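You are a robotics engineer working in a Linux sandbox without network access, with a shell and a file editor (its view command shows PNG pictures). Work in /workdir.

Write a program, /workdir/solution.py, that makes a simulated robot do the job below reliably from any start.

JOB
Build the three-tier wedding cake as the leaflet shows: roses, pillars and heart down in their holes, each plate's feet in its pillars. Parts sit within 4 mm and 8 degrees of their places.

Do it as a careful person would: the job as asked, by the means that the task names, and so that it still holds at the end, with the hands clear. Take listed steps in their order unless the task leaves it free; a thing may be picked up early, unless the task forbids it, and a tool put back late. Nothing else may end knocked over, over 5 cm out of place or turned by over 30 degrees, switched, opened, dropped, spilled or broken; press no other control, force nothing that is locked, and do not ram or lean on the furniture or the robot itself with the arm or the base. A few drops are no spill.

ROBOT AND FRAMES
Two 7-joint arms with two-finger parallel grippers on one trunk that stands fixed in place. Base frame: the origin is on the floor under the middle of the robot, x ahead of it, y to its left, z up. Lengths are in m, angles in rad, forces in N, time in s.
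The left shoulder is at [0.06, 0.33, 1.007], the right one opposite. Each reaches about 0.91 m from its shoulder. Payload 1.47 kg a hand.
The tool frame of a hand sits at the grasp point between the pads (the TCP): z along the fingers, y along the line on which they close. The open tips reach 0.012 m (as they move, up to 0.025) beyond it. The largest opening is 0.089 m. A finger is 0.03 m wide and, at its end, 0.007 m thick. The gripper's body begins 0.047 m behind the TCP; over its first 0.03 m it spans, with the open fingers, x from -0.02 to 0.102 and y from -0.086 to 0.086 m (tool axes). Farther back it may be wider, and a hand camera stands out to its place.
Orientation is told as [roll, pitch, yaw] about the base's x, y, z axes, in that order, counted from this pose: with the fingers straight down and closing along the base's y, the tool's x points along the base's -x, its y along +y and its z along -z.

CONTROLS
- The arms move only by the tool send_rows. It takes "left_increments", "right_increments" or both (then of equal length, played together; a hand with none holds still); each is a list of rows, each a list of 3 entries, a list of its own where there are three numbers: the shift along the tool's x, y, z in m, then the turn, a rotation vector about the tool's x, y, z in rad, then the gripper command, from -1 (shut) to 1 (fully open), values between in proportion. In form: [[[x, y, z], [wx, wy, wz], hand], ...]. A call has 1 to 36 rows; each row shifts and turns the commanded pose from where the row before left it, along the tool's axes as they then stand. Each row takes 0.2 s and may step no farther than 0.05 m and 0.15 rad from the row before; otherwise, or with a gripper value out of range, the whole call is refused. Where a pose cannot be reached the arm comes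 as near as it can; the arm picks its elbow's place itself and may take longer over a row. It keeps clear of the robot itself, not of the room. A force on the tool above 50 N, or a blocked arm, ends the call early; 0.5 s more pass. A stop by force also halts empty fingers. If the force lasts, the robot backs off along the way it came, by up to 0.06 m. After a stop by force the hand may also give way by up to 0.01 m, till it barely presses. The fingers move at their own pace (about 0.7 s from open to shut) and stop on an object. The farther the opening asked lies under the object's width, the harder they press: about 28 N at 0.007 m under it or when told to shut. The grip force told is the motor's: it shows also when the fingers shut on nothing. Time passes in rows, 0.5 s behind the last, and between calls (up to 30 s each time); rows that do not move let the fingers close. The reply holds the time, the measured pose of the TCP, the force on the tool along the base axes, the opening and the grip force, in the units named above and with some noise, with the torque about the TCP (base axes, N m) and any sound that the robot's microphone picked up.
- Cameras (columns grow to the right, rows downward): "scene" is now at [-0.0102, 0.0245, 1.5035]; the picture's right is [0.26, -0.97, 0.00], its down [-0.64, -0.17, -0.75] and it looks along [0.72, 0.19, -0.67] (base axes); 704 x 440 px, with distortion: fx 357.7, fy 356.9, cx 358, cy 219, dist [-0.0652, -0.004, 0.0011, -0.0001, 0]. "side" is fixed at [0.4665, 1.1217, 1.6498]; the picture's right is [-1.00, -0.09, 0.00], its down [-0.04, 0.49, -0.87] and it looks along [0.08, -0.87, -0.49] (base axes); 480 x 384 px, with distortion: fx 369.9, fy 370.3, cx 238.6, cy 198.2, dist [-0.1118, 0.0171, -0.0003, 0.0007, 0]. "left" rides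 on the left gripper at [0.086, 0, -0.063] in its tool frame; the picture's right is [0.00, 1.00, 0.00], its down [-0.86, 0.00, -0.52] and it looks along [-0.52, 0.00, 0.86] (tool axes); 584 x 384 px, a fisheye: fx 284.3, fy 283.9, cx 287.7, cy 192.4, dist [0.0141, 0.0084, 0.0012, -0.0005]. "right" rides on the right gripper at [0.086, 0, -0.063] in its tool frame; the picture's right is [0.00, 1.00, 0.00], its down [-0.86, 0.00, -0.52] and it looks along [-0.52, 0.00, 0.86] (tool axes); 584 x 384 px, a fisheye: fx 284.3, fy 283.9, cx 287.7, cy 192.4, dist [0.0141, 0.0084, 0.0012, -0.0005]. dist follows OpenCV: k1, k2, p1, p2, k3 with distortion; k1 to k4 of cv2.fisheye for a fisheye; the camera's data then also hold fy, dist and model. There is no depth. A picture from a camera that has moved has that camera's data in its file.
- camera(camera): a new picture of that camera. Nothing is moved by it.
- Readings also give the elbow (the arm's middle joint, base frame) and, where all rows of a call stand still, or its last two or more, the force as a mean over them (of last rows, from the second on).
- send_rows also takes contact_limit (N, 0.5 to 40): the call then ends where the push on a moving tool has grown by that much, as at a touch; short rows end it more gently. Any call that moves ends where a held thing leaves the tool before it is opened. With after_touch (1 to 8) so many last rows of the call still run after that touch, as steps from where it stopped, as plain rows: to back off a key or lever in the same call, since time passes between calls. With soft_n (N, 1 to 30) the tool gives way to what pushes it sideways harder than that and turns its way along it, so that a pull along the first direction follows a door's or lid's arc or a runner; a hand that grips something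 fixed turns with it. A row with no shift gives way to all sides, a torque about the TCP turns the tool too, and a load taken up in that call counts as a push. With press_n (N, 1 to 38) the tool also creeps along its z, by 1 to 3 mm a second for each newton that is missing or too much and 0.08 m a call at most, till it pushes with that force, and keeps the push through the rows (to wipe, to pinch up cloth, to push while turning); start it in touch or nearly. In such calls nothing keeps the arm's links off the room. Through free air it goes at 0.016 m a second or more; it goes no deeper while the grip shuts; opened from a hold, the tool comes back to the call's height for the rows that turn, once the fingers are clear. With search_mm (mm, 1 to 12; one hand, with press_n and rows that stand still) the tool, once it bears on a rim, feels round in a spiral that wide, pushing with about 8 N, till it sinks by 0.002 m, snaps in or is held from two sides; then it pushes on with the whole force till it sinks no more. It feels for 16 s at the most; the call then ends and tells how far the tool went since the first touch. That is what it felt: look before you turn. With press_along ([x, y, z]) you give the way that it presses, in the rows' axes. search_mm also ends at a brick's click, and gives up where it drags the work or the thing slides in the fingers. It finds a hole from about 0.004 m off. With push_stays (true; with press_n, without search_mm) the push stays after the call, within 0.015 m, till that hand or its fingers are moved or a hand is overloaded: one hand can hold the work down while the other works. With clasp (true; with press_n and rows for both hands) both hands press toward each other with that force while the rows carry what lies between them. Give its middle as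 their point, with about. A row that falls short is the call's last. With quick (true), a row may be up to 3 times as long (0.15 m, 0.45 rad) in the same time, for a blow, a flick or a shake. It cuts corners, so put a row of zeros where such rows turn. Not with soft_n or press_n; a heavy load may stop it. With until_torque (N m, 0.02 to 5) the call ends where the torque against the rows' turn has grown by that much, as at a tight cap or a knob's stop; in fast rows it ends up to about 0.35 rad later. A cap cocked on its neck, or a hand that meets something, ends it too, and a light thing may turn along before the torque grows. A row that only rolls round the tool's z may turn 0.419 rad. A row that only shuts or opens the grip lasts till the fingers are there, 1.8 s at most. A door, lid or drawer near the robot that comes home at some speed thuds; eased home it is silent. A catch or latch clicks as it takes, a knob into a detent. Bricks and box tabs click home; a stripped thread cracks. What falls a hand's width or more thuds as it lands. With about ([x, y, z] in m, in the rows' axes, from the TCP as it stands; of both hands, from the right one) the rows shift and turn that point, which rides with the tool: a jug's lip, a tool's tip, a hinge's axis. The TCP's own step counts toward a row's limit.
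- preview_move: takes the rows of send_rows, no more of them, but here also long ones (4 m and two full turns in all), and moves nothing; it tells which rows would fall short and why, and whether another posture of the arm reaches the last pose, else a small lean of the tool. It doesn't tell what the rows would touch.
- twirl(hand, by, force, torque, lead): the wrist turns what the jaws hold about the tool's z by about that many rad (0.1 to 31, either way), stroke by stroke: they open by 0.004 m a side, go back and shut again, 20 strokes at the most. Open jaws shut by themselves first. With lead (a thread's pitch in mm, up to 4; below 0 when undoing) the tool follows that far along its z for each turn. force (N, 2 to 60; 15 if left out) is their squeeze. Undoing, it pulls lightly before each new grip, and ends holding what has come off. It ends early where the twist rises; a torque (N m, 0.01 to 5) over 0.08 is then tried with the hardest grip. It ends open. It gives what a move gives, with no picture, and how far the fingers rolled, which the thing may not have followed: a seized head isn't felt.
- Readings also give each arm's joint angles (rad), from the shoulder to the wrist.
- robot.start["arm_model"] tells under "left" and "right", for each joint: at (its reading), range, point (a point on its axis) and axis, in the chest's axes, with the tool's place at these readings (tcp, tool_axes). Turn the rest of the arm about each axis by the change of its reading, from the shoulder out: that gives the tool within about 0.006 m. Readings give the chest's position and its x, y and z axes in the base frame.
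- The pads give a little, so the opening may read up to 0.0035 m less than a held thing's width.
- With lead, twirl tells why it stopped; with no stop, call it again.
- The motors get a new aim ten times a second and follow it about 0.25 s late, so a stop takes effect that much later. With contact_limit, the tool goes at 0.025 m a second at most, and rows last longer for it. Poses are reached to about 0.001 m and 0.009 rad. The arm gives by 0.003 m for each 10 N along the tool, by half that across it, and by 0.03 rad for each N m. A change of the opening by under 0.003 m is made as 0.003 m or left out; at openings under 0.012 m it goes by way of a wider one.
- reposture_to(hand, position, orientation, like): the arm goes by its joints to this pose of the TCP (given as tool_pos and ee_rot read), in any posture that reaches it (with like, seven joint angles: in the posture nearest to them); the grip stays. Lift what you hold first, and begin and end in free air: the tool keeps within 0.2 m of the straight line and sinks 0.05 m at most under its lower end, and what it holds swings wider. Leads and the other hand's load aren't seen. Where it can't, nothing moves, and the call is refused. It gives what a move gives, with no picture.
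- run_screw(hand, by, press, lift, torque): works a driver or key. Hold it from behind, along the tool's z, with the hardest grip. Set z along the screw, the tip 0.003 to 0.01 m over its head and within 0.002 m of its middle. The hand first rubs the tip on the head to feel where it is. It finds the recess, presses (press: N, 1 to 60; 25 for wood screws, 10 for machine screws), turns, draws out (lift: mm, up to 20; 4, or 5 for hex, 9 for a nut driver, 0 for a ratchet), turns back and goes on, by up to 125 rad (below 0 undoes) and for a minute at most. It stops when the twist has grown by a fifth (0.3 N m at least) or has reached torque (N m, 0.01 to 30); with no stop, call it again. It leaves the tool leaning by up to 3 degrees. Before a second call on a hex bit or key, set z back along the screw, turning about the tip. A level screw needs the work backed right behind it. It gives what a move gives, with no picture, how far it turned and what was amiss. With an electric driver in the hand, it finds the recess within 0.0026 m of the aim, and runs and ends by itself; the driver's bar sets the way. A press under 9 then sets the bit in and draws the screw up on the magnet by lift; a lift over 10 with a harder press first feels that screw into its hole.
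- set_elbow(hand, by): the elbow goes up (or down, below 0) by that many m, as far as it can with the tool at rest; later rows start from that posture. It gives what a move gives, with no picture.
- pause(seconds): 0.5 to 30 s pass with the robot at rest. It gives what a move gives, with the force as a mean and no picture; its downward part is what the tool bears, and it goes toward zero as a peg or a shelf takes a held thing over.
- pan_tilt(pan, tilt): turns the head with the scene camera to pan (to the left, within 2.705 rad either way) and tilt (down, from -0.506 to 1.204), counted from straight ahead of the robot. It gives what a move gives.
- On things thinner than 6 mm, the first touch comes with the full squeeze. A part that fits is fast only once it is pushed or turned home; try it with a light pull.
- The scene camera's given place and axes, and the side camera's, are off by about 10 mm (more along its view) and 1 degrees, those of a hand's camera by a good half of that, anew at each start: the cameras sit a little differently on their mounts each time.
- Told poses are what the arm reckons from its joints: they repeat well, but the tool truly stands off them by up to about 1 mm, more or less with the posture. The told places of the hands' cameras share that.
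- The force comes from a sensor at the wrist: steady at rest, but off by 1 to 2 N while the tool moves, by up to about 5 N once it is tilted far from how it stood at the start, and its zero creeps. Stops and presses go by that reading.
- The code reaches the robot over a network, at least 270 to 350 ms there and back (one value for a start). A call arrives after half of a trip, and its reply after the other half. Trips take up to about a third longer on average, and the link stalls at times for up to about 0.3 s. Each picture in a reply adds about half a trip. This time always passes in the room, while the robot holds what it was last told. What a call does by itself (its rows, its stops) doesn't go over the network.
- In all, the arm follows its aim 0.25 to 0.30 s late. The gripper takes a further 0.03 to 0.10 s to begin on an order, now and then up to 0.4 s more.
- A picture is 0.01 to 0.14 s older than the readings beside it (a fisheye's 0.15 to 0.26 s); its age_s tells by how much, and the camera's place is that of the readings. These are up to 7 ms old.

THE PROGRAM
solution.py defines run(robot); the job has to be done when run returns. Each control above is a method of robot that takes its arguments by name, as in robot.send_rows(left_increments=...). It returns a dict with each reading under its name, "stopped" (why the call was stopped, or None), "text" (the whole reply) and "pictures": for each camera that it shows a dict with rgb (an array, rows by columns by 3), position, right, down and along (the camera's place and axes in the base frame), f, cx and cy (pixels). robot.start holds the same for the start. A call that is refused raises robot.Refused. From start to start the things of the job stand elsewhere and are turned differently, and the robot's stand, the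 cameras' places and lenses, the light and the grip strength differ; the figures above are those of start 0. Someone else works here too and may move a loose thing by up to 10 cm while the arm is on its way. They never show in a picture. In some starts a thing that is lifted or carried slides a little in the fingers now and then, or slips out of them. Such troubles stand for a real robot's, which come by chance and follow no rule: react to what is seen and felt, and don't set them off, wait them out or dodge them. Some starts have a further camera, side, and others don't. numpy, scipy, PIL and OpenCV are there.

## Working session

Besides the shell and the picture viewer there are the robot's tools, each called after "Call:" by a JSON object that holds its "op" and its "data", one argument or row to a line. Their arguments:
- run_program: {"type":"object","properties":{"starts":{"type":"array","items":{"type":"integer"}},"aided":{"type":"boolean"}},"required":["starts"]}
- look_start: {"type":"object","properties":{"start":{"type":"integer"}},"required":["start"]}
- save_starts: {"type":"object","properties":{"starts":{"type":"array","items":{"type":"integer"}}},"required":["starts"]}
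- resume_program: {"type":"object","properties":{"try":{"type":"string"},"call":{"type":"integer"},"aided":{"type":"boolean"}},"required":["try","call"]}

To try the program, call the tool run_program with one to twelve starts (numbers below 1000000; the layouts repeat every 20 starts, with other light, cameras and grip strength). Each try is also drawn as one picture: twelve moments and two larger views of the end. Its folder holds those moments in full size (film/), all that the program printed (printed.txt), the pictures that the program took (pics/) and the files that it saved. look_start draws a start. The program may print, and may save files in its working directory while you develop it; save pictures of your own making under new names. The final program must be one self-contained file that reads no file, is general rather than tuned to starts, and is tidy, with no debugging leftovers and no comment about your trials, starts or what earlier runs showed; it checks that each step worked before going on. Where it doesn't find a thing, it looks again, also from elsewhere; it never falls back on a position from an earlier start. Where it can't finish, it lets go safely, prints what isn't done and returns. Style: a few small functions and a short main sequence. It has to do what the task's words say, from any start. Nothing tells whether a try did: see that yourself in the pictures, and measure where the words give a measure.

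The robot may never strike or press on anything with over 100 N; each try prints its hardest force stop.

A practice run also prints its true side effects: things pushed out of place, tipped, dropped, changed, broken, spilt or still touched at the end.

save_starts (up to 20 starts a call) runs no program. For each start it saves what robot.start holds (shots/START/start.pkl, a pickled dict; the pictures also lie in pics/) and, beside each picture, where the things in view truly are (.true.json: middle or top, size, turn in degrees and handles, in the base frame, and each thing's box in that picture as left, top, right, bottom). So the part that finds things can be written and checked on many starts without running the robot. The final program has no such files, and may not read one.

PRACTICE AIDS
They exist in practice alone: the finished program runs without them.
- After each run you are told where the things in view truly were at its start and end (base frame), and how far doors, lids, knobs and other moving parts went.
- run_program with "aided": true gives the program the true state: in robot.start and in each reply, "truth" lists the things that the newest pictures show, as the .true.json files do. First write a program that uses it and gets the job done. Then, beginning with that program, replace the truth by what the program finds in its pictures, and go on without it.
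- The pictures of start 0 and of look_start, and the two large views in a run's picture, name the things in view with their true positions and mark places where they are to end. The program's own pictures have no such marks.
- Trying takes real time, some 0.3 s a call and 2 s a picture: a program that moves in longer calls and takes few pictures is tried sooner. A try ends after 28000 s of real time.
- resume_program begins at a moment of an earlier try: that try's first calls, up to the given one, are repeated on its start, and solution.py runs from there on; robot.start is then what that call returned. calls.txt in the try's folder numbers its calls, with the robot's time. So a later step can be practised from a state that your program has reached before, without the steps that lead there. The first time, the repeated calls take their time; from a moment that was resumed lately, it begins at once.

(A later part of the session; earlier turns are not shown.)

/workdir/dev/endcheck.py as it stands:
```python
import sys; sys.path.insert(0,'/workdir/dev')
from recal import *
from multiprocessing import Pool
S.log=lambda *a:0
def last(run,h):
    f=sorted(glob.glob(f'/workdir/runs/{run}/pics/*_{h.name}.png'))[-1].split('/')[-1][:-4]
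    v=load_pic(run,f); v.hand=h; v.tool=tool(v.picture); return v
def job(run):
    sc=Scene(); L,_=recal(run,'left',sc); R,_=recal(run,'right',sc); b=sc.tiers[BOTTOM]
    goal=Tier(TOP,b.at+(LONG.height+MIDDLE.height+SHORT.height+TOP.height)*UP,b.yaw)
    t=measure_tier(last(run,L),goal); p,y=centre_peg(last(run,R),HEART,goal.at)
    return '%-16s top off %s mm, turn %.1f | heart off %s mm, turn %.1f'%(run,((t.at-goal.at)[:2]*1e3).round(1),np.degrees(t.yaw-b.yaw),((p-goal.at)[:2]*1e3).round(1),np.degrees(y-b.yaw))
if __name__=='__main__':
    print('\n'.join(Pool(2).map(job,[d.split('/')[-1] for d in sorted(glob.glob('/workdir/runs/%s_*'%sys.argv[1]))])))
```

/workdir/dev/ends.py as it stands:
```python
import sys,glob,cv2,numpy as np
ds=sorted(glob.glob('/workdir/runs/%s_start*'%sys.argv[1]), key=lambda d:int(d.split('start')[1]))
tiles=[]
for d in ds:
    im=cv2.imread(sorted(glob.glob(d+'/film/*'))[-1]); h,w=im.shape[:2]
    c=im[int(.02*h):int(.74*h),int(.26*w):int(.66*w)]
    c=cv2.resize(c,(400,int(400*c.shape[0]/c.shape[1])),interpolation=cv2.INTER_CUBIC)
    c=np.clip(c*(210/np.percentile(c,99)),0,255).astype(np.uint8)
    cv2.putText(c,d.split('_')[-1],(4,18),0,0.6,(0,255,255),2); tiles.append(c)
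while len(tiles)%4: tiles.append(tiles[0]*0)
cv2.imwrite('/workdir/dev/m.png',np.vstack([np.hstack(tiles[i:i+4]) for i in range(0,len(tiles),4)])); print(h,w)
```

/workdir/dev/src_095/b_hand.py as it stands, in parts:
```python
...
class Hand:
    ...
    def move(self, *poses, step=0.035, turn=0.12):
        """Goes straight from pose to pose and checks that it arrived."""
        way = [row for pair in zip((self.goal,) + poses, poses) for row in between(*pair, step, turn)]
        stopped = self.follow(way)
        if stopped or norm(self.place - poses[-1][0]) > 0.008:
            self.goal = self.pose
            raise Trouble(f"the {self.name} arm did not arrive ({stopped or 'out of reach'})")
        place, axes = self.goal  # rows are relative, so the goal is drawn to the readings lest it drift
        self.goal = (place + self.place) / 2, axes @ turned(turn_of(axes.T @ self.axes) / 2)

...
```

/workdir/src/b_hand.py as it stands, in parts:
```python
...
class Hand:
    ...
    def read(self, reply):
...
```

```bash
cd /workdir && sed -i "s/({stopped or 'out of reach'})/({stopped or 'it fell short'})/" src/b_hand.py && ./mk.sh final && grep -n "DEV\|log(\|checkpoint\|RESUME\|pickle\|open(" solution.py | grep -v "np.log" ; awk 'length>120{print FILENAME": "FNR}' solution.py; python -m pyflakes solution.py 2>/dev/null; python - <<'E'
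import ast,re
s=open('/workdir/solution.py').read(); t=ast.parse(s)
names=[n.name for n in ast.walk(t) if isinstance(n,(ast.FunctionDef,ast.ClassDef))]+[x.id for n in t.body if isinstance(n,ast.Assign) for x in n.targets if isinstance(x,ast.Name)]
print('unused:',[n for n in names if len(re.findall(r'\b'+n+r'\b',s))<2])
print('longest:',sorted(((n.end_lineno-n.lineno+1,n.name) for n in ast.walk(t) if isinstance(n,ast.FunctionDef)),reverse=True)[:4])
E
sed -n '/^def lifts_firmly/,/^def bringing/p' solution.py; mkdir -p dev/src_104 && cp src/[a-e]_*.py src/z_dev.py dev/src_104/ && cp solution.py dev/final_f.py && md5sum solution.py
```

```text
1427 solution.py
unused: []
longest: [(22, 'seat_tier'), (22, 'route'), (22, 'place_tier'), (19, 'search_tier')]
def lifts_firmly(hand, rim):
    """Lifts the leaning tier level in stages, but no further once its weight spreads the fingers."""
    pinched = min(hand.gap, PLATE_THICKNESS + 0.0002)
    for pose in (rim.pose(rim.lean / 2, 0.02), rim.pose(rise=0.7 * LIFT), rim.pose(rise=LIFT)):
        hand.move(pose, **SLOWLY)
        if hand.gap > pinched + 0.00015:
            return False
    return True


def deepen_bite(hand, rim):
    """Takes the leaning tier's rim again over its whole width, till a trial lift leaves it firm."""
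    for push in 0.095 * rim.kind.plate + np.array([0.0, 0.003, 0.006]):
        let_rest(hand, rim)
        poses, grips = [], [(rim.push, rim.swing, rim.bite), (push, radians(12), rim.BITE)]
        for rim.push, rim.swing, rim.bite in np.linspace(*grips, 4):
            poses.append(rim.around())
        hand.move(*poses, step=0.002, turn=0.025)
        hand.opening = 0.0
        hand.move(rim.pose(rim.lean))
        if not -0.00035 < hand.gap - PLATE_THICKNESS < 0.0007:
            raise Trouble(f"the {rim.kind.name}'s rim does not lie flat between the fingers")
        if lifts_firmly(hand, rim):
            return


def check_hold(hand, kind):
    """A plate that sags spreads the fingers, and one that is lost lets them shut."""
    if not 0.002 < hand.gap < 0.0052:
        raise Trouble(f"the {kind.name} is not held firmly")


def lift_tier(hand, tier, rim):
    """Pinches the rim and lifts the tier level. Returns where it is likely to be then."""
    kind, tier.handled = tier.kind, True
    hand.set_gap(0.0)
    tip_tier(hand, rim)
    if kind is MIDDLE or rim.bite < rim.BITE:  # the first pinch is too small for the weight
        lean_tier(hand, rim)
        deepen_bite(hand, rim)
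    hand.move(rim.pose(rise=LIFT), **SLOWLY)
    check_hold(hand, kind)
    plate = tier.at + (rim.slide + rim.push + CREEP) * rim.inward + (LIFT - kind.height) * UP
    outline = box_points((-kind.plate, kind.plate), (-kind.plate, kind.plate), (-FOOT_LENGTH, 0.0))
    outline = plate + outline[norm(outline[:, :2], axis=1) < kind.plate + 0.005]
    hand.load, hand.load_points = tier, (outline - hand.place) @ hand.axes
    return Tier(kind, plate + kind.height * UP, tier.yaw + hand.side * radians(6))


def leave_rim(hand, opening):
    hand.release(opening)
    hand.move((hand.goal[0] + APPROACH * hand.goal[1][:, 0], hand.goal[1]), step=0.006)
    hand.move(hand.raised(0.1), step=0.015)


def put_back(hand, rim):
    """Rests the tier on its riser again, if the fingers still have it, and draws them out."""
    hand.set_gap(0.0)
    if hand.gap > 0.002:
        if hand.load:
            hand.carry(hand.raised(ARRIVAL - HOVER))
            hand.carry(rim.pose(rise=LIFT))
        if rim.lean:
            let_rest(hand, rim)
        else:
            rim.slide = -CREEP
            tip_tier(hand, rim)
            hand.release(rim.gap)
        hand.move(rim.around(), **SLOWLY)
    leave_rim(hand, rim.gap)


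def propped(hand, tier, rim, heading, middle=None):
    """The hand's pose that holds a tier's rim up, clear of the riser. By default it is right over the riser's edge."""
    downhill = level(-hand.side * (heading + radians(25)))
    middle = (tier.kind.riser + 0.007) * downhill if middle is None else middle
    held = tilted(tier, middle, downhill, np.arcsin(0.034 / tier.kind.plate))
    return taken_along(Rim(hand, tier, heading, rim.steep, rim.bite).pose(), tier, held)


def feel_for_rim(hand, rim):
    """Shuts the fingers, and again a little deeper as long as they find nothing."""
    for _ in range(4):
        hand.set_gap(0.0)
        if hand.gap > 0.002:
            return
        hand.set_gap(rim.gap)
        hand.move((hand.goal[0] + 0.006 * rim.inward, hand.goal[1]), step=0.003)
    raise Trouble(f"the {rim.kind.name}'s rim was not gripped")


def drag_tier(hand, tier, leaning, twist):
    """Drags a fallen tier by its rim till it leans high on its riser, turned by about this twist, and lets go."""
    grip = leaning_rim(hand, tier, leaning, DRAGGING_GRIPS)
    rim, entry = first_found([grip], f"room for the fingers at the {tier.kind.name}")
    first = -hand.side * rim.heading
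    last = np.clip(nearest_turn(first - hand.side * twist, np.pi / 2, radians(25)), radians(15), radians(45))
    middle = leaning.at - tier.kind.height * leaning.axes[:, 2] - tier.at
    reach_rim(hand, rim, entry, -rim.inward)
    try:
        feel_for_rim(hand, rim)
        hand.move(propped(hand, tier, rim, first, middle), **SLOWLY)
        if hand.gap > 0.002:
            hand.move(*[propped(hand, tier, rim, heading) for heading in np.linspace(first, last, 5)], **SLOWLY)
    finally:
        leave_rim(hand, 0.04)


def leans_well(hand, leaning):
    """Whether a tier's raised rim is high enough, and on the side where the hand can lift it."""
    normal = leaning.axes[:, 2]
    return np.arccos(normal[2]) > radians(14.3) and radians(35) < -hand.side * bearing(normal) < radians(95)


def choose_rim(hand, tier, yaw):
    """Looks at a waiting tier. Returns where to take it, and the hand's pose for that.

    One that leans badly, or is turned too far from this yaw, is dragged into a better place first.
    """
    for _ in range(6):
        leaning = tier.handled and measure_lean(hand, tier)
        if not leaning:
            tier.settle(measure_tier(hand.look(), tier))
            rim = Rim(hand, tier)
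            return rim, rim.around()
        twist = nearest_turn(yaw - leaning.yaw, np.pi / 2)
        if abs(twist) < radians(15) and leans_well(hand, leaning) and (grip := leaning_rim(hand, tier, leaning)):
            tier.axes = turned((yaw - twist) * UP)
            return grip
        drag_tier(hand, tier, leaning, twist)
    raise Trouble(f"the {tier.kind.name} could not be propped up")


def bringing(hand, tier, goal, rise):
e8fc17a714abec9ec374113f0c7c9348  solution.py
```

Call:
{"op": "run_program", "data": {
  "starts": [310460,52181,847322,19403,463284,76545,928166,35807,604128,81249,257890,43671]
}}

```text
start 310460: the program ran to its end; ended at 828 s after 443 calls; force stops 0; side effects: none; picture: runs/104_start310460/film.png
truly, at the start (base frame, m): bottom cake tier middle [0.777, 0.057, 0.779], turned -90.0 degrees; pink sugar rose middle [0.626, -0.348, 0.762], turned -90.0 degrees; pink sugar rose middle [0.626, -0.288, 0.762], turned -90.0 degrees; pink sugar rose middle [0.627, -0.228, 0.762], turned -90.0 degrees; pink sugar rose middle [0.627, -0.168, 0.762], turned -90.0 degrees; large red sugar rose middle [0.627, -0.108, 0.765], turned -90.0 degrees; long pillar middle [0.683, 0.232, 0.783], turned -90.0 degrees; long pillar middle [0.683, 0.294, 0.783], turned -90.0 degrees; long pillar middle [0.683, 0.356, 0.783], turned -90.0 degrees; long pillar middle [0.683, 0.418, 0.783], turned -90.0 degrees; middle cake tier middle [0.823, 0.322, 0.79], turned -90.0 degrees; small yellow sugar rose middle [0.696, -0.348, 0.76], turned -90.0 degrees; small yellow sugar rose middle [0.696, -0.288, 0.76], turned -90.0 degrees; small yellow sugar rose middle [0.697, -0.228, 0.76], turned -90.0 degrees; small yellow sugar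 rose middle [0.697, -0.168, 0.76], turned -90.0 degrees; short pillar middle [0.618, 0.232, 0.773], turned -90.0 degrees
truly, at the end (base frame, m): bottom cake tier middle [0.777, 0.057, 0.779], turned -90.0 degrees; pink sugar rose middle [0.699, 0.057, 0.822], turned -90.0 degrees; pink sugar rose middle [0.778, -0.023, 0.822], turned -91.0 degrees; pink sugar rose middle [0.778, 0.136, 0.822], turned -91.0 degrees; long pillar middle [0.741, 0.093, 0.843], turned -90.0 degrees; long pillar middle [0.741, 0.02, 0.843], turned -89.0 degrees; long pillar middle [0.815, 0.093, 0.843], turned -89.0 degrees; long pillar middle [0.814, 0.019, 0.843], turned -89.0 degrees; middle cake tier middle [0.778, 0.056, 0.913], turned -90.0 degrees; small yellow sugar rose middle [0.726, 0.056, 0.945], turned -90.0 degrees; small yellow sugar rose middle [0.777, 0.003, 0.945], turned -90.0 degrees; small yellow sugar rose middle [0.778, 0.108, 0.945], turned -89.0 degrees; short pillar middle [0.753, 0.081, 0.958], turned -89.0 degrees; short pillar middle [0.753, 0.03, 0.958], turned -89.0 degrees; short pillar middle [0.804, 0.03, 0.958], turned -89.0 degrees; top cake tier middle [0.779, 0.056, 1.015], turned -90.0 degrees
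The cake is built.

start 52181: the program ran to its end; ended at 867 s after 480 calls; force stops 0; side effects: none; picture: runs/104_start52181/film.png
truly, at the start (base frame, m): bottom cake tier middle [0.775, 0.032, 0.779], turned -91.0 degrees; pink sugar rose middle [0.619, -0.371, 0.762], turned -91.0 degrees; pink sugar rose middle [0.62, -0.311, 0.762], turned -91.0 degrees; pink sugar rose middle [0.621, -0.251, 0.762], turned -91.0 degrees; pink sugar rose middle [0.622, -0.191, 0.762], turned -91.0 degrees; large red sugar rose middle [0.623, -0.131, 0.765], turned -91.0 degrees; long pillar middle [0.682, 0.208, 0.783], turned -91.0 degrees; long pillar middle [0.683, 0.27, 0.783], turned -91.0 degrees; long pillar middle [0.684, 0.332, 0.783], turned -91.0 degrees; long pillar middle [0.684, 0.394, 0.783], turned -91.0 degrees; middle cake tier middle [0.823, 0.296, 0.79], turned -91.0 degrees; small yellow sugar rose middle [0.689, -0.372, 0.76], turned -91.0 degrees; small yellow sugar rose middle [0.69, -0.312, 0.76], turned -91.0 degrees; small yellow sugar rose middle [0.691, -0.252, 0.76], turned -91.0 degrees; small yellow sugar rose middle [0.692, -0.192, 0.76], turned -91.0 degrees; short pillar middle [0.617, 0.209, 0.773], turned -91.0 degrees
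truly, at the end (base frame, m): bottom cake tier middle [0.775, 0.032, 0.779], turned -91.0 degrees; pink sugar rose middle [0.696, 0.033, 0.822], turned -91.0 degrees; pink sugar rose middle [0.774, -0.047, 0.822], turned -91.0 degrees; pink sugar rose middle [0.776, 0.111, 0.822], turned -94.0 degrees; pink sugar rose middle [0.854, 0.031, 0.822], turned -92.0 degrees; large red sugar rose middle [0.775, 0.032, 0.825], turned -86.0 degrees; long pillar middle [0.739, 0.069, 0.843], turned -90.0 degrees; long pillar middle [0.738, -0.005, 0.843], turned -90.0 degrees; long pillar middle [0.812, 0.068, 0.843], turned -91.0 degrees; long pillar middle [0.811, -0.006, 0.843], turned -89.0 degrees; middle cake tier middle [0.776, 0.031, 0.913], turned -91.0 degrees; small yellow sugar rose middle [0.724, 0.032, 0.945], turned -91.0 degrees; small yellow sugar rose middle [0.775, -0.021, 0.945], turned -91.0 degrees; small yellow sugar rose middle [0.777, 0.082, 0.945], turned -88.0 degrees; short pillar middle [0.751, 0.056, 0.958], turned -90.0 degrees; short pillar middle [0.75, 0.005, 0.958], turned -90.0 degrees
The cake is built.

start 847322: the program ran to its end; ended at 823 s after 443 calls; force stops 0; side effects: none; picture: runs/104_start847322/film.png
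truly, at the start (base frame, m): bottom cake tier middle [0.784, 0.051, 0.779], turned -88.0 degrees; pink sugar rose middle [0.646, -0.358, 0.762], turned -88.0 degrees; pink sugar rose middle [0.644, -0.298, 0.762], turned -88.0 degrees; pink sugar rose middle [0.642, -0.238, 0.762], turned -88.0 degrees; pink sugar rose middle [0.64, -0.178, 0.762], turned -88.0 degrees; large red sugar rose middle [0.639, -0.118, 0.765], turned -88.0 degrees; long pillar middle [0.684, 0.224, 0.783], turned -88.0 degrees; long pillar middle [0.682, 0.285, 0.783], turned -88.0 degrees; long pillar middle [0.68, 0.347, 0.783], turned -88.0 degrees; long pillar middle [0.678, 0.409, 0.783], turned -88.0 degrees; middle cake tier middle [0.821, 0.318, 0.79], turned -88.0 degrees; small yellow sugar rose middle [0.716, -0.356, 0.76], turned -88.0 degrees; small yellow sugar rose middle [0.714, -0.296, 0.76], turned -88.0 degrees; small yellow sugar rose middle [0.712, -0.236, 0.76], turned -88.0 degrees; small yellow sugar rose middle [0.71, -0.176, 0.76], turned -88.0 degrees; short pillar middle [0.619, 0.222, 0.773], turned -88.0 degrees
truly, at the end (base frame, m): bottom cake tier middle [0.784, 0.051, 0.779], turned -88.0 degrees; pink sugar rose middle [0.705, 0.05, 0.822], turned -88.0 degrees; pink sugar rose middle [0.787, -0.027, 0.822], turned -89.0 degrees; pink sugar rose middle [0.781, 0.131, 0.822], turned -89.0 degrees; large red sugar rose middle [0.784, 0.052, 0.825], turned -88.0 degrees; long pillar middle [0.746, 0.087, 0.843], turned -88.0 degrees; long pillar middle [0.749, 0.013, 0.843], turned -88.0 degrees; long pillar middle [0.82, 0.09, 0.843], turned -88.0 degrees; long pillar middle [0.822, 0.016, 0.843], turned -88.0 degrees; middle cake tier middle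 [0.785, 0.052, 0.913], turned -88.0 degrees; small yellow sugar rose middle [0.733, 0.051, 0.945], turned -91.0 degrees; small yellow sugar rose middle [0.787, 0.001, 0.945], turned -89.0 degrees; small yellow sugar rose middle [0.783, 0.104, 0.945], turned -87.0 degrees; short pillar middle [0.759, 0.076, 0.958], turned -87.0 degrees; short pillar middle [0.761, 0.025, 0.958], turned -88.0 degrees; short pillar middle [0.81, 0.078, 0.958], turned -88.0 degrees
The cake is built.

start 19403: the program ran to its end; ended at 818 s after 436 calls; force stops 0; side effects: none; picture: runs/104_start19403/film.png
truly, at the start (base frame, m): bottom cake tier middle [0.776, 0.03, 0.779], turned -92.0 degrees; pink sugar rose middle [0.614, -0.37, 0.762], turned -92.0 degrees; pink sugar rose middle [0.615, -0.31, 0.762], turned -92.0 degrees; pink sugar rose middle [0.617, -0.25, 0.762], turned -92.0 degrees; pink sugar rose middle [0.619, -0.19, 0.762], turned -92.0 degrees; large red sugar rose middle [0.621, -0.13, 0.765], turned -92.0 degrees; long pillar middle [0.686, 0.208, 0.783], turned -92.0 degrees; long pillar middle [0.688, 0.27, 0.783], turned -92.0 degrees; long pillar middle [0.69, 0.332, 0.783], turned -92.0 degrees; long pillar middle [0.692, 0.394, 0.783], turned -92.0 degrees; middle cake tier middle [0.829, 0.294, 0.79], turned -92.0 degrees; small yellow sugar rose middle [0.684, -0.372, 0.76], turned -92.0 degrees; small yellow sugar rose middle [0.685, -0.312, 0.76], turned -92.0 degrees; small yellow sugar rose middle [0.687, -0.252, 0.76], turned -92.0 degrees; small yellow sugar rose middle [0.689, -0.192, 0.76], turned -92.0 degrees; short pillar middle [0.621, 0.21, 0.773], turned -92.0 degrees
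truly, at the end (base frame, m): bottom cake tier middle [0.776, 0.03, 0.779], turned -92.0 degrees; pink sugar rose middle [0.698, 0.033, 0.822], turned -92.0 degrees; pink sugar rose middle [0.774, -0.048, 0.822], turned -95.0 degrees; pink sugar rose middle [0.779, 0.11, 0.822], turned -92.0 degrees; pink sugar rose middle [0.855, 0.028, 0.822], turned -94.0 degrees; large red sugar rose middle [0.776, 0.031, 0.825], turned -91.0 degrees; long pillar middle [0.741, 0.068, 0.843], turned -91.0 degrees; long pillar middle [0.738, -0.006, 0.843], turned -91.0 degrees; long pillar middle [0.814, 0.065, 0.843], turned -91.0 degrees; long pillar middle [0.812, -0.008, 0.843], turned -91.0 degrees; middle cake tier middle [0.776, 0.029, 0.913], turned -92.0 degrees; small yellow sugar rose middle [0.724, 0.032, 0.945], turned -92.0 degrees; small yellow sugar rose middle [0.774, -0.023, 0.945], turned -92.0 degrees; small yellow sugar rose middle [0.778, 0.082, 0.945], turned -91.0 degrees; short pillar middle [0.752, 0.055, 0.958], turned -91.0 degrees; short pillar middle [0.75, 0.004, 0.958], turned -91.0 degrees
The cake is built.

start 463284: the program ran to its end; ended at 817 s after 443 calls; force stops 0; side effects: none; picture: runs/104_start463284/film.png
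truly, at the start (base frame, m): bottom cake tier middle [0.777, 0.035, 0.779], turned -90.0 degrees; pink sugar rose middle [0.627, -0.37, 0.762], turned -90.0 degrees; pink sugar rose middle [0.627, -0.31, 0.762], turned -90.0 degrees; pink sugar rose middle [0.627, -0.25, 0.762], turned -90.0 degrees; pink sugar rose middle [0.627, -0.19, 0.762], turned -90.0 degrees; large red sugar rose middle [0.627, -0.13, 0.765], turned -90.0 degrees; long pillar middle [0.682, 0.21, 0.783], turned -90.0 degrees; long pillar middle [0.682, 0.272, 0.783], turned -90.0 degrees; long pillar middle [0.682, 0.334, 0.783], turned -90.0 degrees; long pillar middle [0.682, 0.396, 0.783], turned -90.0 degrees; middle cake tier middle [0.822, 0.3, 0.79], turned -90.0 degrees; small yellow sugar rose middle [0.697, -0.37, 0.76], turned -90.0 degrees; small yellow sugar rose middle [0.697, -0.31, 0.76], turned -90.0 degrees; small yellow sugar rose middle [0.697, -0.25, 0.76], turned -90.0 degrees; small yellow sugar rose middle [0.697, -0.19, 0.76], turned -90.0 degrees; short pillar middle [0.617, 0.21, 0.773], turned -90.0 degrees
truly, at the end (base frame, m): bottom cake tier middle [0.776, 0.03, 0.779], turned -90.0 degrees; pink sugar rose middle [0.698, 0.03, 0.822], turned -93.0 degrees; pink sugar rose middle [0.777, -0.049, 0.822], turned -91.0 degrees; pink sugar rose middle [0.776, 0.109, 0.822], turned -96.0 degrees; pink sugar rose middle [0.856, 0.03, 0.822], turned -91.0 degrees; large red sugar rose middle [0.777, 0.031, 0.825], turned -90.0 degrees; long pillar middle [0.74, 0.067, 0.843], turned -90.0 degrees; long pillar middle [0.74, -0.006, 0.843], turned -89.0 degrees; long pillar middle [0.813, 0.067, 0.843], turned -89.0 degrees; long pillar middle [0.814, -0.006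, 0.843], turned -89.0 degrees; middle cake tier middle [0.777, 0.031, 0.913], turned -90.0 degrees; small yellow sugar rose middle [0.725, 0.031, 0.945], turned -93.0 degrees; small yellow sugar rose middle [0.777, -0.021, 0.945], turned -90.0 degrees; small yellow sugar rose middle [0.777, 0.083, 0.945], turned -89.0 degrees; short pillar middle [0.752, 0.056, 0.958], turned -89.0 degrees; short pillar middle [0.752, 0.005, 0.958], turned -90.0 degrees
The cake is built.

start 76545: the program ran to its end; ended at 778 s after 447 calls; force stops 0; side effects: none; picture: runs/104_start76545/film.png
truly, at the start (base frame, m): bottom cake tier middle [0.777, 0.035, 0.779], turned -90.0 degrees; pink sugar rose middle [0.627, -0.37, 0.762], turned -90.0 degrees; pink sugar rose middle [0.627, -0.31, 0.762], turned -90.0 degrees; pink sugar rose middle [0.627, -0.25, 0.762], turned -90.0 degrees; pink sugar rose middle [0.627, -0.19, 0.762], turned -90.0 degrees; large red sugar rose middle [0.627, -0.13, 0.765], turned -90.0 degrees; long pillar middle [0.682, 0.21, 0.783], turned -90.0 degrees; long pillar middle [0.682, 0.272, 0.783], turned -90.0 degrees; long pillar middle [0.682, 0.334, 0.783], turned -90.0 degrees; long pillar middle [0.682, 0.396, 0.783], turned -90.0 degrees; middle cake tier middle [0.822, 0.3, 0.79], turned -90.0 degrees; small yellow sugar rose middle [0.697, -0.37, 0.76], turned -90.0 degrees; small yellow sugar rose middle [0.697, -0.31, 0.76], turned -90.0 degrees; small yellow sugar rose middle [0.697, -0.25, 0.76], turned -90.0 degrees; small yellow sugar rose middle [0.697, -0.19, 0.76], turned -90.0 degrees; short pillar middle [0.617, 0.21, 0.773], turned -90.0 degrees
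truly, at the end (base frame, m): bottom cake tier middle [0.777, 0.035, 0.779], turned -90.0 degrees; pink sugar rose middle [0.698, 0.035, 0.822], turned -91.0 degrees; pink sugar rose middle [0.777, -0.044, 0.822], turned -90.0 degrees; pink sugar rose middle [0.777, 0.114, 0.822], turned -94.0 degrees; pink sugar rose middle [0.856, 0.034, 0.822], turned -90.0 degrees; large red sugar rose middle [0.776, 0.035, 0.825], turned -90.0 degrees; long pillar middle [0.74, 0.071, 0.843], turned -89.0 degrees; long pillar middle [0.741, -0.003, 0.843], turned -89.0 degrees; long pillar middle [0.814, 0.071, 0.843], turned -89.0 degrees; long pillar middle [0.814, -0.002, 0.843], turned -89.0 degrees; middle cake tier middle [0.777, 0.034, 0.913], turned -90.0 degrees; small yellow sugar rose middle [0.725, 0.033, 0.945], turned -91.0 degrees; small yellow sugar rose middle [0.776, -0.019, 0.945], turned -93.0 degrees; small yellow sugar rose middle [0.777, 0.086, 0.945], turned -89.0 degrees; short pillar middle [0.752, 0.059, 0.958], turned -88.0 degrees; short pillar middle [0.752, 0.008, 0.958], turned -89.0 degrees
The cake is built.

start 928166: the program ran to its end; ended at 807 s after 433 calls; force stops 0; side effects: none; picture: runs/104_start928166/film.png
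truly, at the start (base frame, m): bottom cake tier middle [0.777, 0.03, 0.779], turned -89.0 degrees; pink sugar rose middle [0.631, -0.376, 0.762], turned -89.0 degrees; pink sugar rose middle [0.631, -0.316, 0.762], turned -89.0 degrees; pink sugar rose middle [0.63, -0.256, 0.762], turned -89.0 degrees; pink sugar rose middle [0.63, -0.196, 0.762], turned -89.0 degrees; large red sugar rose middle [0.629, -0.136, 0.765], turned -89.0 degrees; long pillar middle [0.681, 0.205, 0.783], turned -89.0 degrees; long pillar middle [0.68, 0.267, 0.783], turned -89.0 degrees; long pillar middle [0.68, 0.329, 0.783], turned -89.0 degrees; long pillar middle [0.679, 0.391, 0.783], turned -89.0 degrees; middle cake tier middle [0.82, 0.296, 0.79], turned -89.0 degrees; small yellow sugar rose middle [0.701, -0.375, 0.76], turned -89.0 degrees; small yellow sugar rose middle [0.701, -0.315, 0.76], turned -89.0 degrees; small yellow sugar rose middle [0.7, -0.255, 0.76], turned -89.0 degrees; small yellow sugar rose middle [0.7, -0.195, 0.76], turned -89.0 degrees; short pillar middle [0.616, 0.204, 0.773], turned -89.0 degrees
truly, at the end (base frame, m): bottom cake tier middle [0.778, 0.03, 0.779], turned -89.0 degrees; pink sugar rose middle [0.699, 0.03, 0.822], turned -91.0 degrees; pink sugar rose middle [0.779, -0.049, 0.822], turned -90.0 degrees; pink sugar rose middle [0.777, 0.11, 0.822], turned -90.0 degrees; pink sugar rose middle [0.857, 0.032, 0.822], turned -90.0 degrees; large red sugar rose middle [0.778, 0.031, 0.825], turned -90.0 degrees; long pillar middle [0.741, 0.067, 0.843], turned -89.0 degrees; long pillar middle [0.741, -0.007, 0.843], turned -89.0 degrees; long pillar middle [0.814, 0.068, 0.843], turned -89.0 degrees; long pillar middle [0.815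, -0.006, 0.843], turned -89.0 degrees; middle cake tier middle [0.778, 0.03, 0.913], turned -90.0 degrees; small yellow sugar rose middle [0.726, 0.03, 0.945], turned -89.0 degrees; small yellow sugar rose middle [0.779, -0.022, 0.945], turned -90.0 degrees; small yellow sugar rose middle [0.778, 0.082, 0.945], turned -89.0 degrees; short pillar middle [0.753, 0.055, 0.958], turned -89.0 degrees; short pillar middle [0.753, 0.004, 0.958], turned -89.0 degrees
The cake is built.

start 35807: the program ran to its end; ended at 893 s after 482 calls; force stops 0; side effects: none; picture: runs/104_start35807/film.png
truly, at the start (base frame, m): bottom cake tier middle [0.783, 0.051, 0.779], turned -89.0 degrees; pink sugar rose middle [0.64, -0.357, 0.762], turned -89.0 degrees; pink sugar rose middle [0.639, -0.297, 0.762], turned -89.0 degrees; pink sugar rose middle [0.638, -0.237, 0.762], turned -89.0 degrees; pink sugar rose middle [0.637, -0.177, 0.762], turned -89.0 degrees; large red sugar rose middle [0.636, -0.117, 0.765], turned -89.0 degrees; long pillar middle [0.684, 0.224, 0.783], turned -89.0 degrees; long pillar middle [0.683, 0.286, 0.783], turned -89.0 degrees; long pillar middle [0.682, 0.348, 0.783], turned -89.0 degrees; long pillar middle [0.681, 0.41, 0.783], turned -89.0 degrees; middle cake tier middle [0.822, 0.316, 0.79], turned -89.0 degrees; small yellow sugar rose middle [0.71, -0.356, 0.76], turned -89.0 degrees; small yellow sugar rose middle [0.709, -0.296, 0.76], turned -89.0 degrees; small yellow sugar rose middle [0.708, -0.236, 0.76], turned -89.0 degrees; small yellow sugar rose middle [0.707, -0.176, 0.76], turned -89.0 degrees; short pillar middle [0.619, 0.222, 0.773], turned -89.0 degrees
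truly, at the end (base frame, m): bottom cake tier middle [0.783, 0.051, 0.779], turned -89.0 degrees; pink sugar rose middle [0.704, 0.05, 0.822], turned -98.0 degrees; pink sugar rose middle [0.784, -0.028, 0.822], turned -90.0 degrees; pink sugar rose middle [0.781, 0.13, 0.822], turned -90.0 degrees; pink sugar rose middle [0.862, 0.052, 0.822], turned -88.0 degrees; large red sugar rose middle [0.783, 0.05, 0.825], turned -88.0 degrees; long pillar middle [0.745, 0.087, 0.843], turned -88.0 degrees; long pillar middle [0.746, 0.014, 0.843], turned -88.0 degrees; long pillar middle [0.819, 0.089, 0.843], turned -88.0 degrees; long pillar middle [0.82, 0.015, 0.843], turned -88.0 degrees; middle cake tier middle [0.783, 0.052, 0.913], turned -89.0 degrees; small yellow sugar rose middle [0.73, 0.052, 0.945], turned -89.0 degrees; small yellow sugar rose middle [0.784, 0.001, 0.945], turned -91.0 degrees; small yellow sugar rose middle [0.782, 0.104, 0.945], turned -87.0 degrees; short pillar middle [0.757, 0.077, 0.958], turned -87.0 degrees; short pillar middle [0.758, 0.026, 0.958], turned -87.0 degrees
The cake is built.

start 604128: the program ran to its end; ended at 813 s after 447 calls; force stops 0; side effects: none; picture: runs/104_start604128/film.png
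truly, at the start (base frame, m): bottom cake tier middle [0.775, 0.047, 0.779], turned -90.0 degrees; pink sugar rose middle [0.626, -0.358, 0.762], turned -90.0 degrees; pink sugar rose middle [0.626, -0.298, 0.762], turned -90.0 degrees; pink sugar rose middle [0.626, -0.238, 0.762], turned -90.0 degrees; pink sugar rose middle [0.626, -0.178, 0.762], turned -90.0 degrees; large red sugar rose middle [0.625, -0.118, 0.765], turned -90.0 degrees; long pillar middle [0.679, 0.222, 0.783], turned -90.0 degrees; long pillar middle [0.679, 0.284, 0.783], turned -90.0 degrees; long pillar middle [0.679, 0.346, 0.783], turned -90.0 degrees; long pillar middle [0.679, 0.408, 0.783], turned -90.0 degrees; middle cake tier middle [0.819, 0.312, 0.79], turned -90.0 degrees; small yellow sugar rose middle [0.696, -0.358, 0.76], turned -90.0 degrees; small yellow sugar rose middle [0.696, -0.298, 0.76], turned -90.0 degrees; small yellow sugar rose middle [0.696, -0.238, 0.76], turned -90.0 degrees; small yellow sugar rose middle [0.696, -0.178, 0.76], turned -90.0 degrees; short pillar middle [0.614, 0.222, 0.773], turned -90.0 degrees
truly, at the end (base frame, m): bottom cake tier middle [0.775, 0.047, 0.779], turned -90.0 degrees; pink sugar rose middle [0.696, 0.047, 0.822], turned -90.0 degrees; pink sugar rose middle [0.776, -0.032, 0.822], turned -92.0 degrees; pink sugar rose middle [0.775, 0.126, 0.822], turned -94.0 degrees; pink sugar rose middle [0.854, 0.047, 0.822], turned -91.0 degrees; large red sugar rose middle [0.776, 0.047, 0.825], turned -90.0 degrees; long pillar middle [0.738, 0.084, 0.843], turned -89.0 degrees; long pillar middle [0.739, 0.01, 0.843], turned -90.0 degrees; long pillar middle [0.812, 0.084, 0.843], turned -90.0 degrees; long pillar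 middle [0.812, 0.01, 0.843], turned -89.0 degrees; middle cake tier middle [0.775, 0.047, 0.913], turned -90.0 degrees; small yellow sugar rose middle [0.723, 0.047, 0.945], turned -93.0 degrees; small yellow sugar rose middle [0.776, -0.005, 0.945], turned -89.0 degrees; small yellow sugar rose middle [0.776, 0.099, 0.945], turned -89.0 degrees; short pillar middle [0.75, 0.072, 0.958], turned -88.0 degrees; short pillar middle [0.75, 0.021, 0.958], turned -89.0 degrees
The cake is built.

start 81249: the program ran to its end; ended at 813 s after 448 calls; force stops 0; side effects: none; picture: runs/104_start81249/film.png
truly, at the start (base frame, m): bottom cake tier middle [0.782, 0.03, 0.779], turned -91.0 degrees; pink sugar rose middle [0.624, -0.372, 0.762], turned -91.0 degrees; pink sugar rose middle [0.625, -0.312, 0.762], turned -91.0 degrees; pink sugar rose middle [0.626, -0.252, 0.762], turned -91.0 degrees; pink sugar rose middle [0.627, -0.192, 0.762], turned -91.0 degrees; large red sugar rose middle [0.629, -0.132, 0.765], turned -91.0 degrees; long pillar middle [0.691, 0.206, 0.783], turned -91.0 degrees; long pillar middle [0.692, 0.268, 0.783], turned -91.0 degrees; long pillar middle [0.693, 0.33, 0.783], turned -91.0 degrees; long pillar middle [0.695, 0.392, 0.783], turned -91.0 degrees; middle cake tier middle [0.833, 0.294, 0.79], turned -91.0 degrees; small yellow sugar rose middle [0.694, -0.374, 0.76], turned -91.0 degrees; small yellow sugar rose middle [0.695, -0.314, 0.76], turned -91.0 degrees; small yellow sugar rose middle [0.696, -0.254, 0.76], turned -91.0 degrees; small yellow sugar rose middle [0.697, -0.194, 0.76], turned -91.0 degrees; short pillar middle [0.626, 0.208, 0.773], turned -91.0 degrees
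truly, at the end (base frame, m): bottom cake tier middle [0.782, 0.03, 0.779], turned -91.0 degrees; pink sugar rose middle [0.703, 0.032, 0.822], turned -91.0 degrees; pink sugar rose middle [0.781, -0.049, 0.822], turned -91.0 degrees; pink sugar rose middle [0.784, 0.109, 0.822], turned -92.0 degrees; pink sugar rose middle [0.861, 0.028, 0.822], turned -92.0 degrees; large red sugar rose middle [0.783, 0.03, 0.825], turned -91.0 degrees; long pillar middle [0.747, 0.068, 0.843], turned -91.0 degrees; long pillar middle [0.745, -0.006, 0.843], turned -91.0 degrees; long pillar middle [0.82, 0.065, 0.843], turned -90.0 degrees; long pillar middle [0.819, -0.008, 0.843], turned -90.0 degrees; middle cake tier middle [0.783, 0.03, 0.913], turned -92.0 degrees; small yellow sugar rose middle [0.731, 0.032, 0.945], turned -93.0 degrees; small yellow sugar rose middle [0.782, -0.022, 0.945], turned -92.0 degrees; small yellow sugar rose middle [0.785, 0.082, 0.945], turned -92.0 degrees; short pillar middle [0.759, 0.056, 0.958], turned -89.0 degrees; short pillar middle [0.757, 0.005, 0.958], turned -91.0 degrees
The cake is built.

start 257890: the program ran to its end; ended at 804 s after 441 calls; force stops 0; side effects: none; picture: runs/104_start257890/film.png
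truly, at the start (base frame, m): bottom cake tier middle [0.781, 0.055, 0.779], turned -89.0 degrees; pink sugar rose middle [0.637, -0.353, 0.762], turned -89.0 degrees; pink sugar rose middle [0.636, -0.293, 0.762], turned -89.0 degrees; pink sugar rose middle [0.636, -0.233, 0.762], turned -89.0 degrees; pink sugar rose middle [0.635, -0.173, 0.762], turned -89.0 degrees; large red sugar rose middle [0.634, -0.113, 0.765], turned -89.0 degrees; long pillar middle [0.683, 0.228, 0.783], turned -89.0 degrees; long pillar middle [0.682, 0.29, 0.783], turned -89.0 degrees; long pillar middle [0.681, 0.352, 0.783], turned -89.0 degrees; long pillar middle [0.68, 0.414, 0.783], turned -89.0 degrees; middle cake tier middle [0.822, 0.32, 0.79], turned -89.0 degrees; small yellow sugar rose middle [0.707, -0.352, 0.76], turned -89.0 degrees; small yellow sugar rose middle [0.706, -0.292, 0.76], turned -89.0 degrees; small yellow sugar rose middle [0.706, -0.232, 0.76], turned -89.0 degrees; small yellow sugar rose middle [0.705, -0.172, 0.76], turned -89.0 degrees; short pillar middle [0.618, 0.227, 0.773], turned -89.0 degrees
truly, at the end (base frame, m): bottom cake tier middle [0.781, 0.055, 0.779], turned -89.0 degrees; pink sugar rose middle [0.703, 0.054, 0.822], turned -90.0 degrees; pink sugar rose middle [0.783, -0.024, 0.822], turned -89.0 degrees; pink sugar rose middle [0.78, 0.134, 0.822], turned -90.0 degrees; pink sugar rose middle [0.861, 0.056, 0.822], turned -90.0 degrees; large red sugar rose middle [0.782, 0.054, 0.825], turned -89.0 degrees; long pillar middle [0.743, 0.09, 0.843], turned -88.0 degrees; long pillar middle [0.745, 0.017, 0.843], turned -88.0 degrees; long pillar middle [0.818, 0.091, 0.843], turned -88.0 degrees; long pillar middle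 [0.819, 0.018, 0.843], turned -89.0 degrees; middle cake tier middle [0.781, 0.053, 0.913], turned -89.0 degrees; small yellow sugar rose middle [0.729, 0.052, 0.945], turned -92.0 degrees; small yellow sugar rose middle [0.782, 0.001, 0.945], turned -90.0 degrees; small yellow sugar rose middle [0.781, 0.105, 0.945], turned -88.0 degrees; short pillar middle [0.756, 0.078, 0.958], turned -88.0 degrees; short pillar middle [0.757, 0.027, 0.958], turned -89.0 degrees
The cake is built.

start 43671: the program ran to its end; ended at 814 s after 435 calls; force stops 0; side effects: none; picture: runs/104_start43671/film.png
truly, at the start (base frame, m): bottom cake tier middle [0.778, 0.051, 0.779], turned -91.0 degrees; pink sugar rose middle [0.625, -0.353, 0.762], turned -91.0 degrees; pink sugar rose middle [0.625, -0.293, 0.762], turned -91.0 degrees; pink sugar rose middle [0.626, -0.233, 0.762], turned -91.0 degrees; pink sugar rose middle [0.626, -0.173, 0.762], turned -91.0 degrees; large red sugar rose middle [0.627, -0.113, 0.765], turned -91.0 degrees; long pillar middle [0.685, 0.227, 0.783], turned -91.0 degrees; long pillar middle [0.686, 0.289, 0.783], turned -91.0 degrees; long pillar middle [0.686, 0.351, 0.783], turned -91.0 degrees; long pillar middle [0.687, 0.413, 0.783], turned -91.0 degrees; middle cake tier middle [0.826, 0.315, 0.79], turned -91.0 degrees; small yellow sugar rose middle [0.695, -0.354, 0.76], turned -91.0 degrees; small yellow sugar rose middle [0.695, -0.294, 0.76], turned -91.0 degrees; small yellow sugar rose middle [0.696, -0.234, 0.76], turned -91.0 degrees; small yellow sugar rose middle [0.696, -0.174, 0.76], turned -91.0 degrees; short pillar middle [0.62, 0.227, 0.773], turned -91.0 degrees
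truly, at the end (base frame, m): bottom cake tier middle [0.779, 0.051, 0.779], turned -91.0 degrees; pink sugar rose middle [0.7, 0.052, 0.822], turned -90.0 degrees; pink sugar rose middle [0.778, -0.028, 0.822], turned -91.0 degrees; pink sugar rose middle [0.78, 0.129, 0.822], turned -91.0 degrees; pink sugar rose middle [0.858, 0.05, 0.822], turned -91.0 degrees; large red sugar rose middle [0.779, 0.051, 0.825], turned -90.0 degrees; long pillar middle [0.743, 0.088, 0.843], turned -90.0 degrees; long pillar middle [0.742, 0.014, 0.843], turned -90.0 degrees; long pillar middle [0.816, 0.088, 0.843], turned -90.0 degrees; long pillar middle [0.815, 0.014, 0.843], turned -90.0 degrees; middle cake tier middle [0.78, 0.051, 0.913], turned -91.0 degrees; small yellow sugar rose middle [0.728, 0.052, 0.945], turned -90.0 degrees; small yellow sugar rose middle [0.779, 0.0, 0.945], turned -90.0 degrees; small yellow sugar rose middle [0.78, 0.104, 0.945], turned -90.0 degrees; short pillar middle [0.755, 0.076, 0.958], turned -90.0 degrees; short pillar middle [0.755, 0.026, 0.958], turned -89.0 degrees
The cake is built.
```

```bash
cd /workdir && md5sum solution.py dev/final_f.py runs/104_start43671/solution.py && python dev/ends.py 104 && timeout 500 python dev/endcheck.py 104; cat runs/104_*/printed.txt | sort | uniq -c
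```

```text
e8fc17a714abec9ec374113f0c7c9348  solution.py
e8fc17a714abec9ec374113f0c7c9348  dev/final_f.py
e8fc17a714abec9ec374113f0c7c9348  runs/104_start43671/solution.py
400 640
104_start19403   top off [-1.1 -1.4] mm, turn -0.1 | heart off [-0.3 -1.6] mm, turn -0.4
104_start257890  top off [-0.7 -1.7] mm, turn 0.3 | heart off [ 0.8 -3.1] mm, turn 0.1
104_start310460  top off [-0.1 -0.6] mm, turn 0.3 | heart off [ 0.4 -0.8] mm, turn -0.5
104_start35807   top off [-1.   1.2] mm, turn 0.2 | heart off [ 0.8 -0.4] mm, turn 0.1
104_start43671   top off [ 0.4 -0.4] mm, turn 0.3 | heart off [ 1.1 -2.2] mm, turn 0.1
104_start463284  top off [-1.6 -4. ] mm, turn 0.4 | heart off [-0.7 -5. ] mm, turn 0.2
104_start52181   top off [ 0.2 -1.5] mm, turn -0.4 | heart off [-0.2 -2.5] mm, turn -0.4
104_start604128  top off [-0.4 -0.5] mm, turn -0.3 | heart off [ 0.6 -1.2] mm, turn -0.6
104_start76545   top off [-1.1 -1.6] mm, turn 0.1 | heart off [ 0.  -2.2] mm, turn 0.3
104_start81249   top off [-0.3  0.1] mm, turn -0.3 | heart off [ 0.6 -0.4] mm, turn -0.5
104_start847322  top off [-0.2  0.3] mm, turn 0.3 | heart off [ 1.4 -1.2] mm, turn 0.7
104_start928166  top off [-0.6 -0.8] mm, turn 0.0 | heart off [ 1. -3.] mm, turn 0.4
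     12 The cake is built.
```

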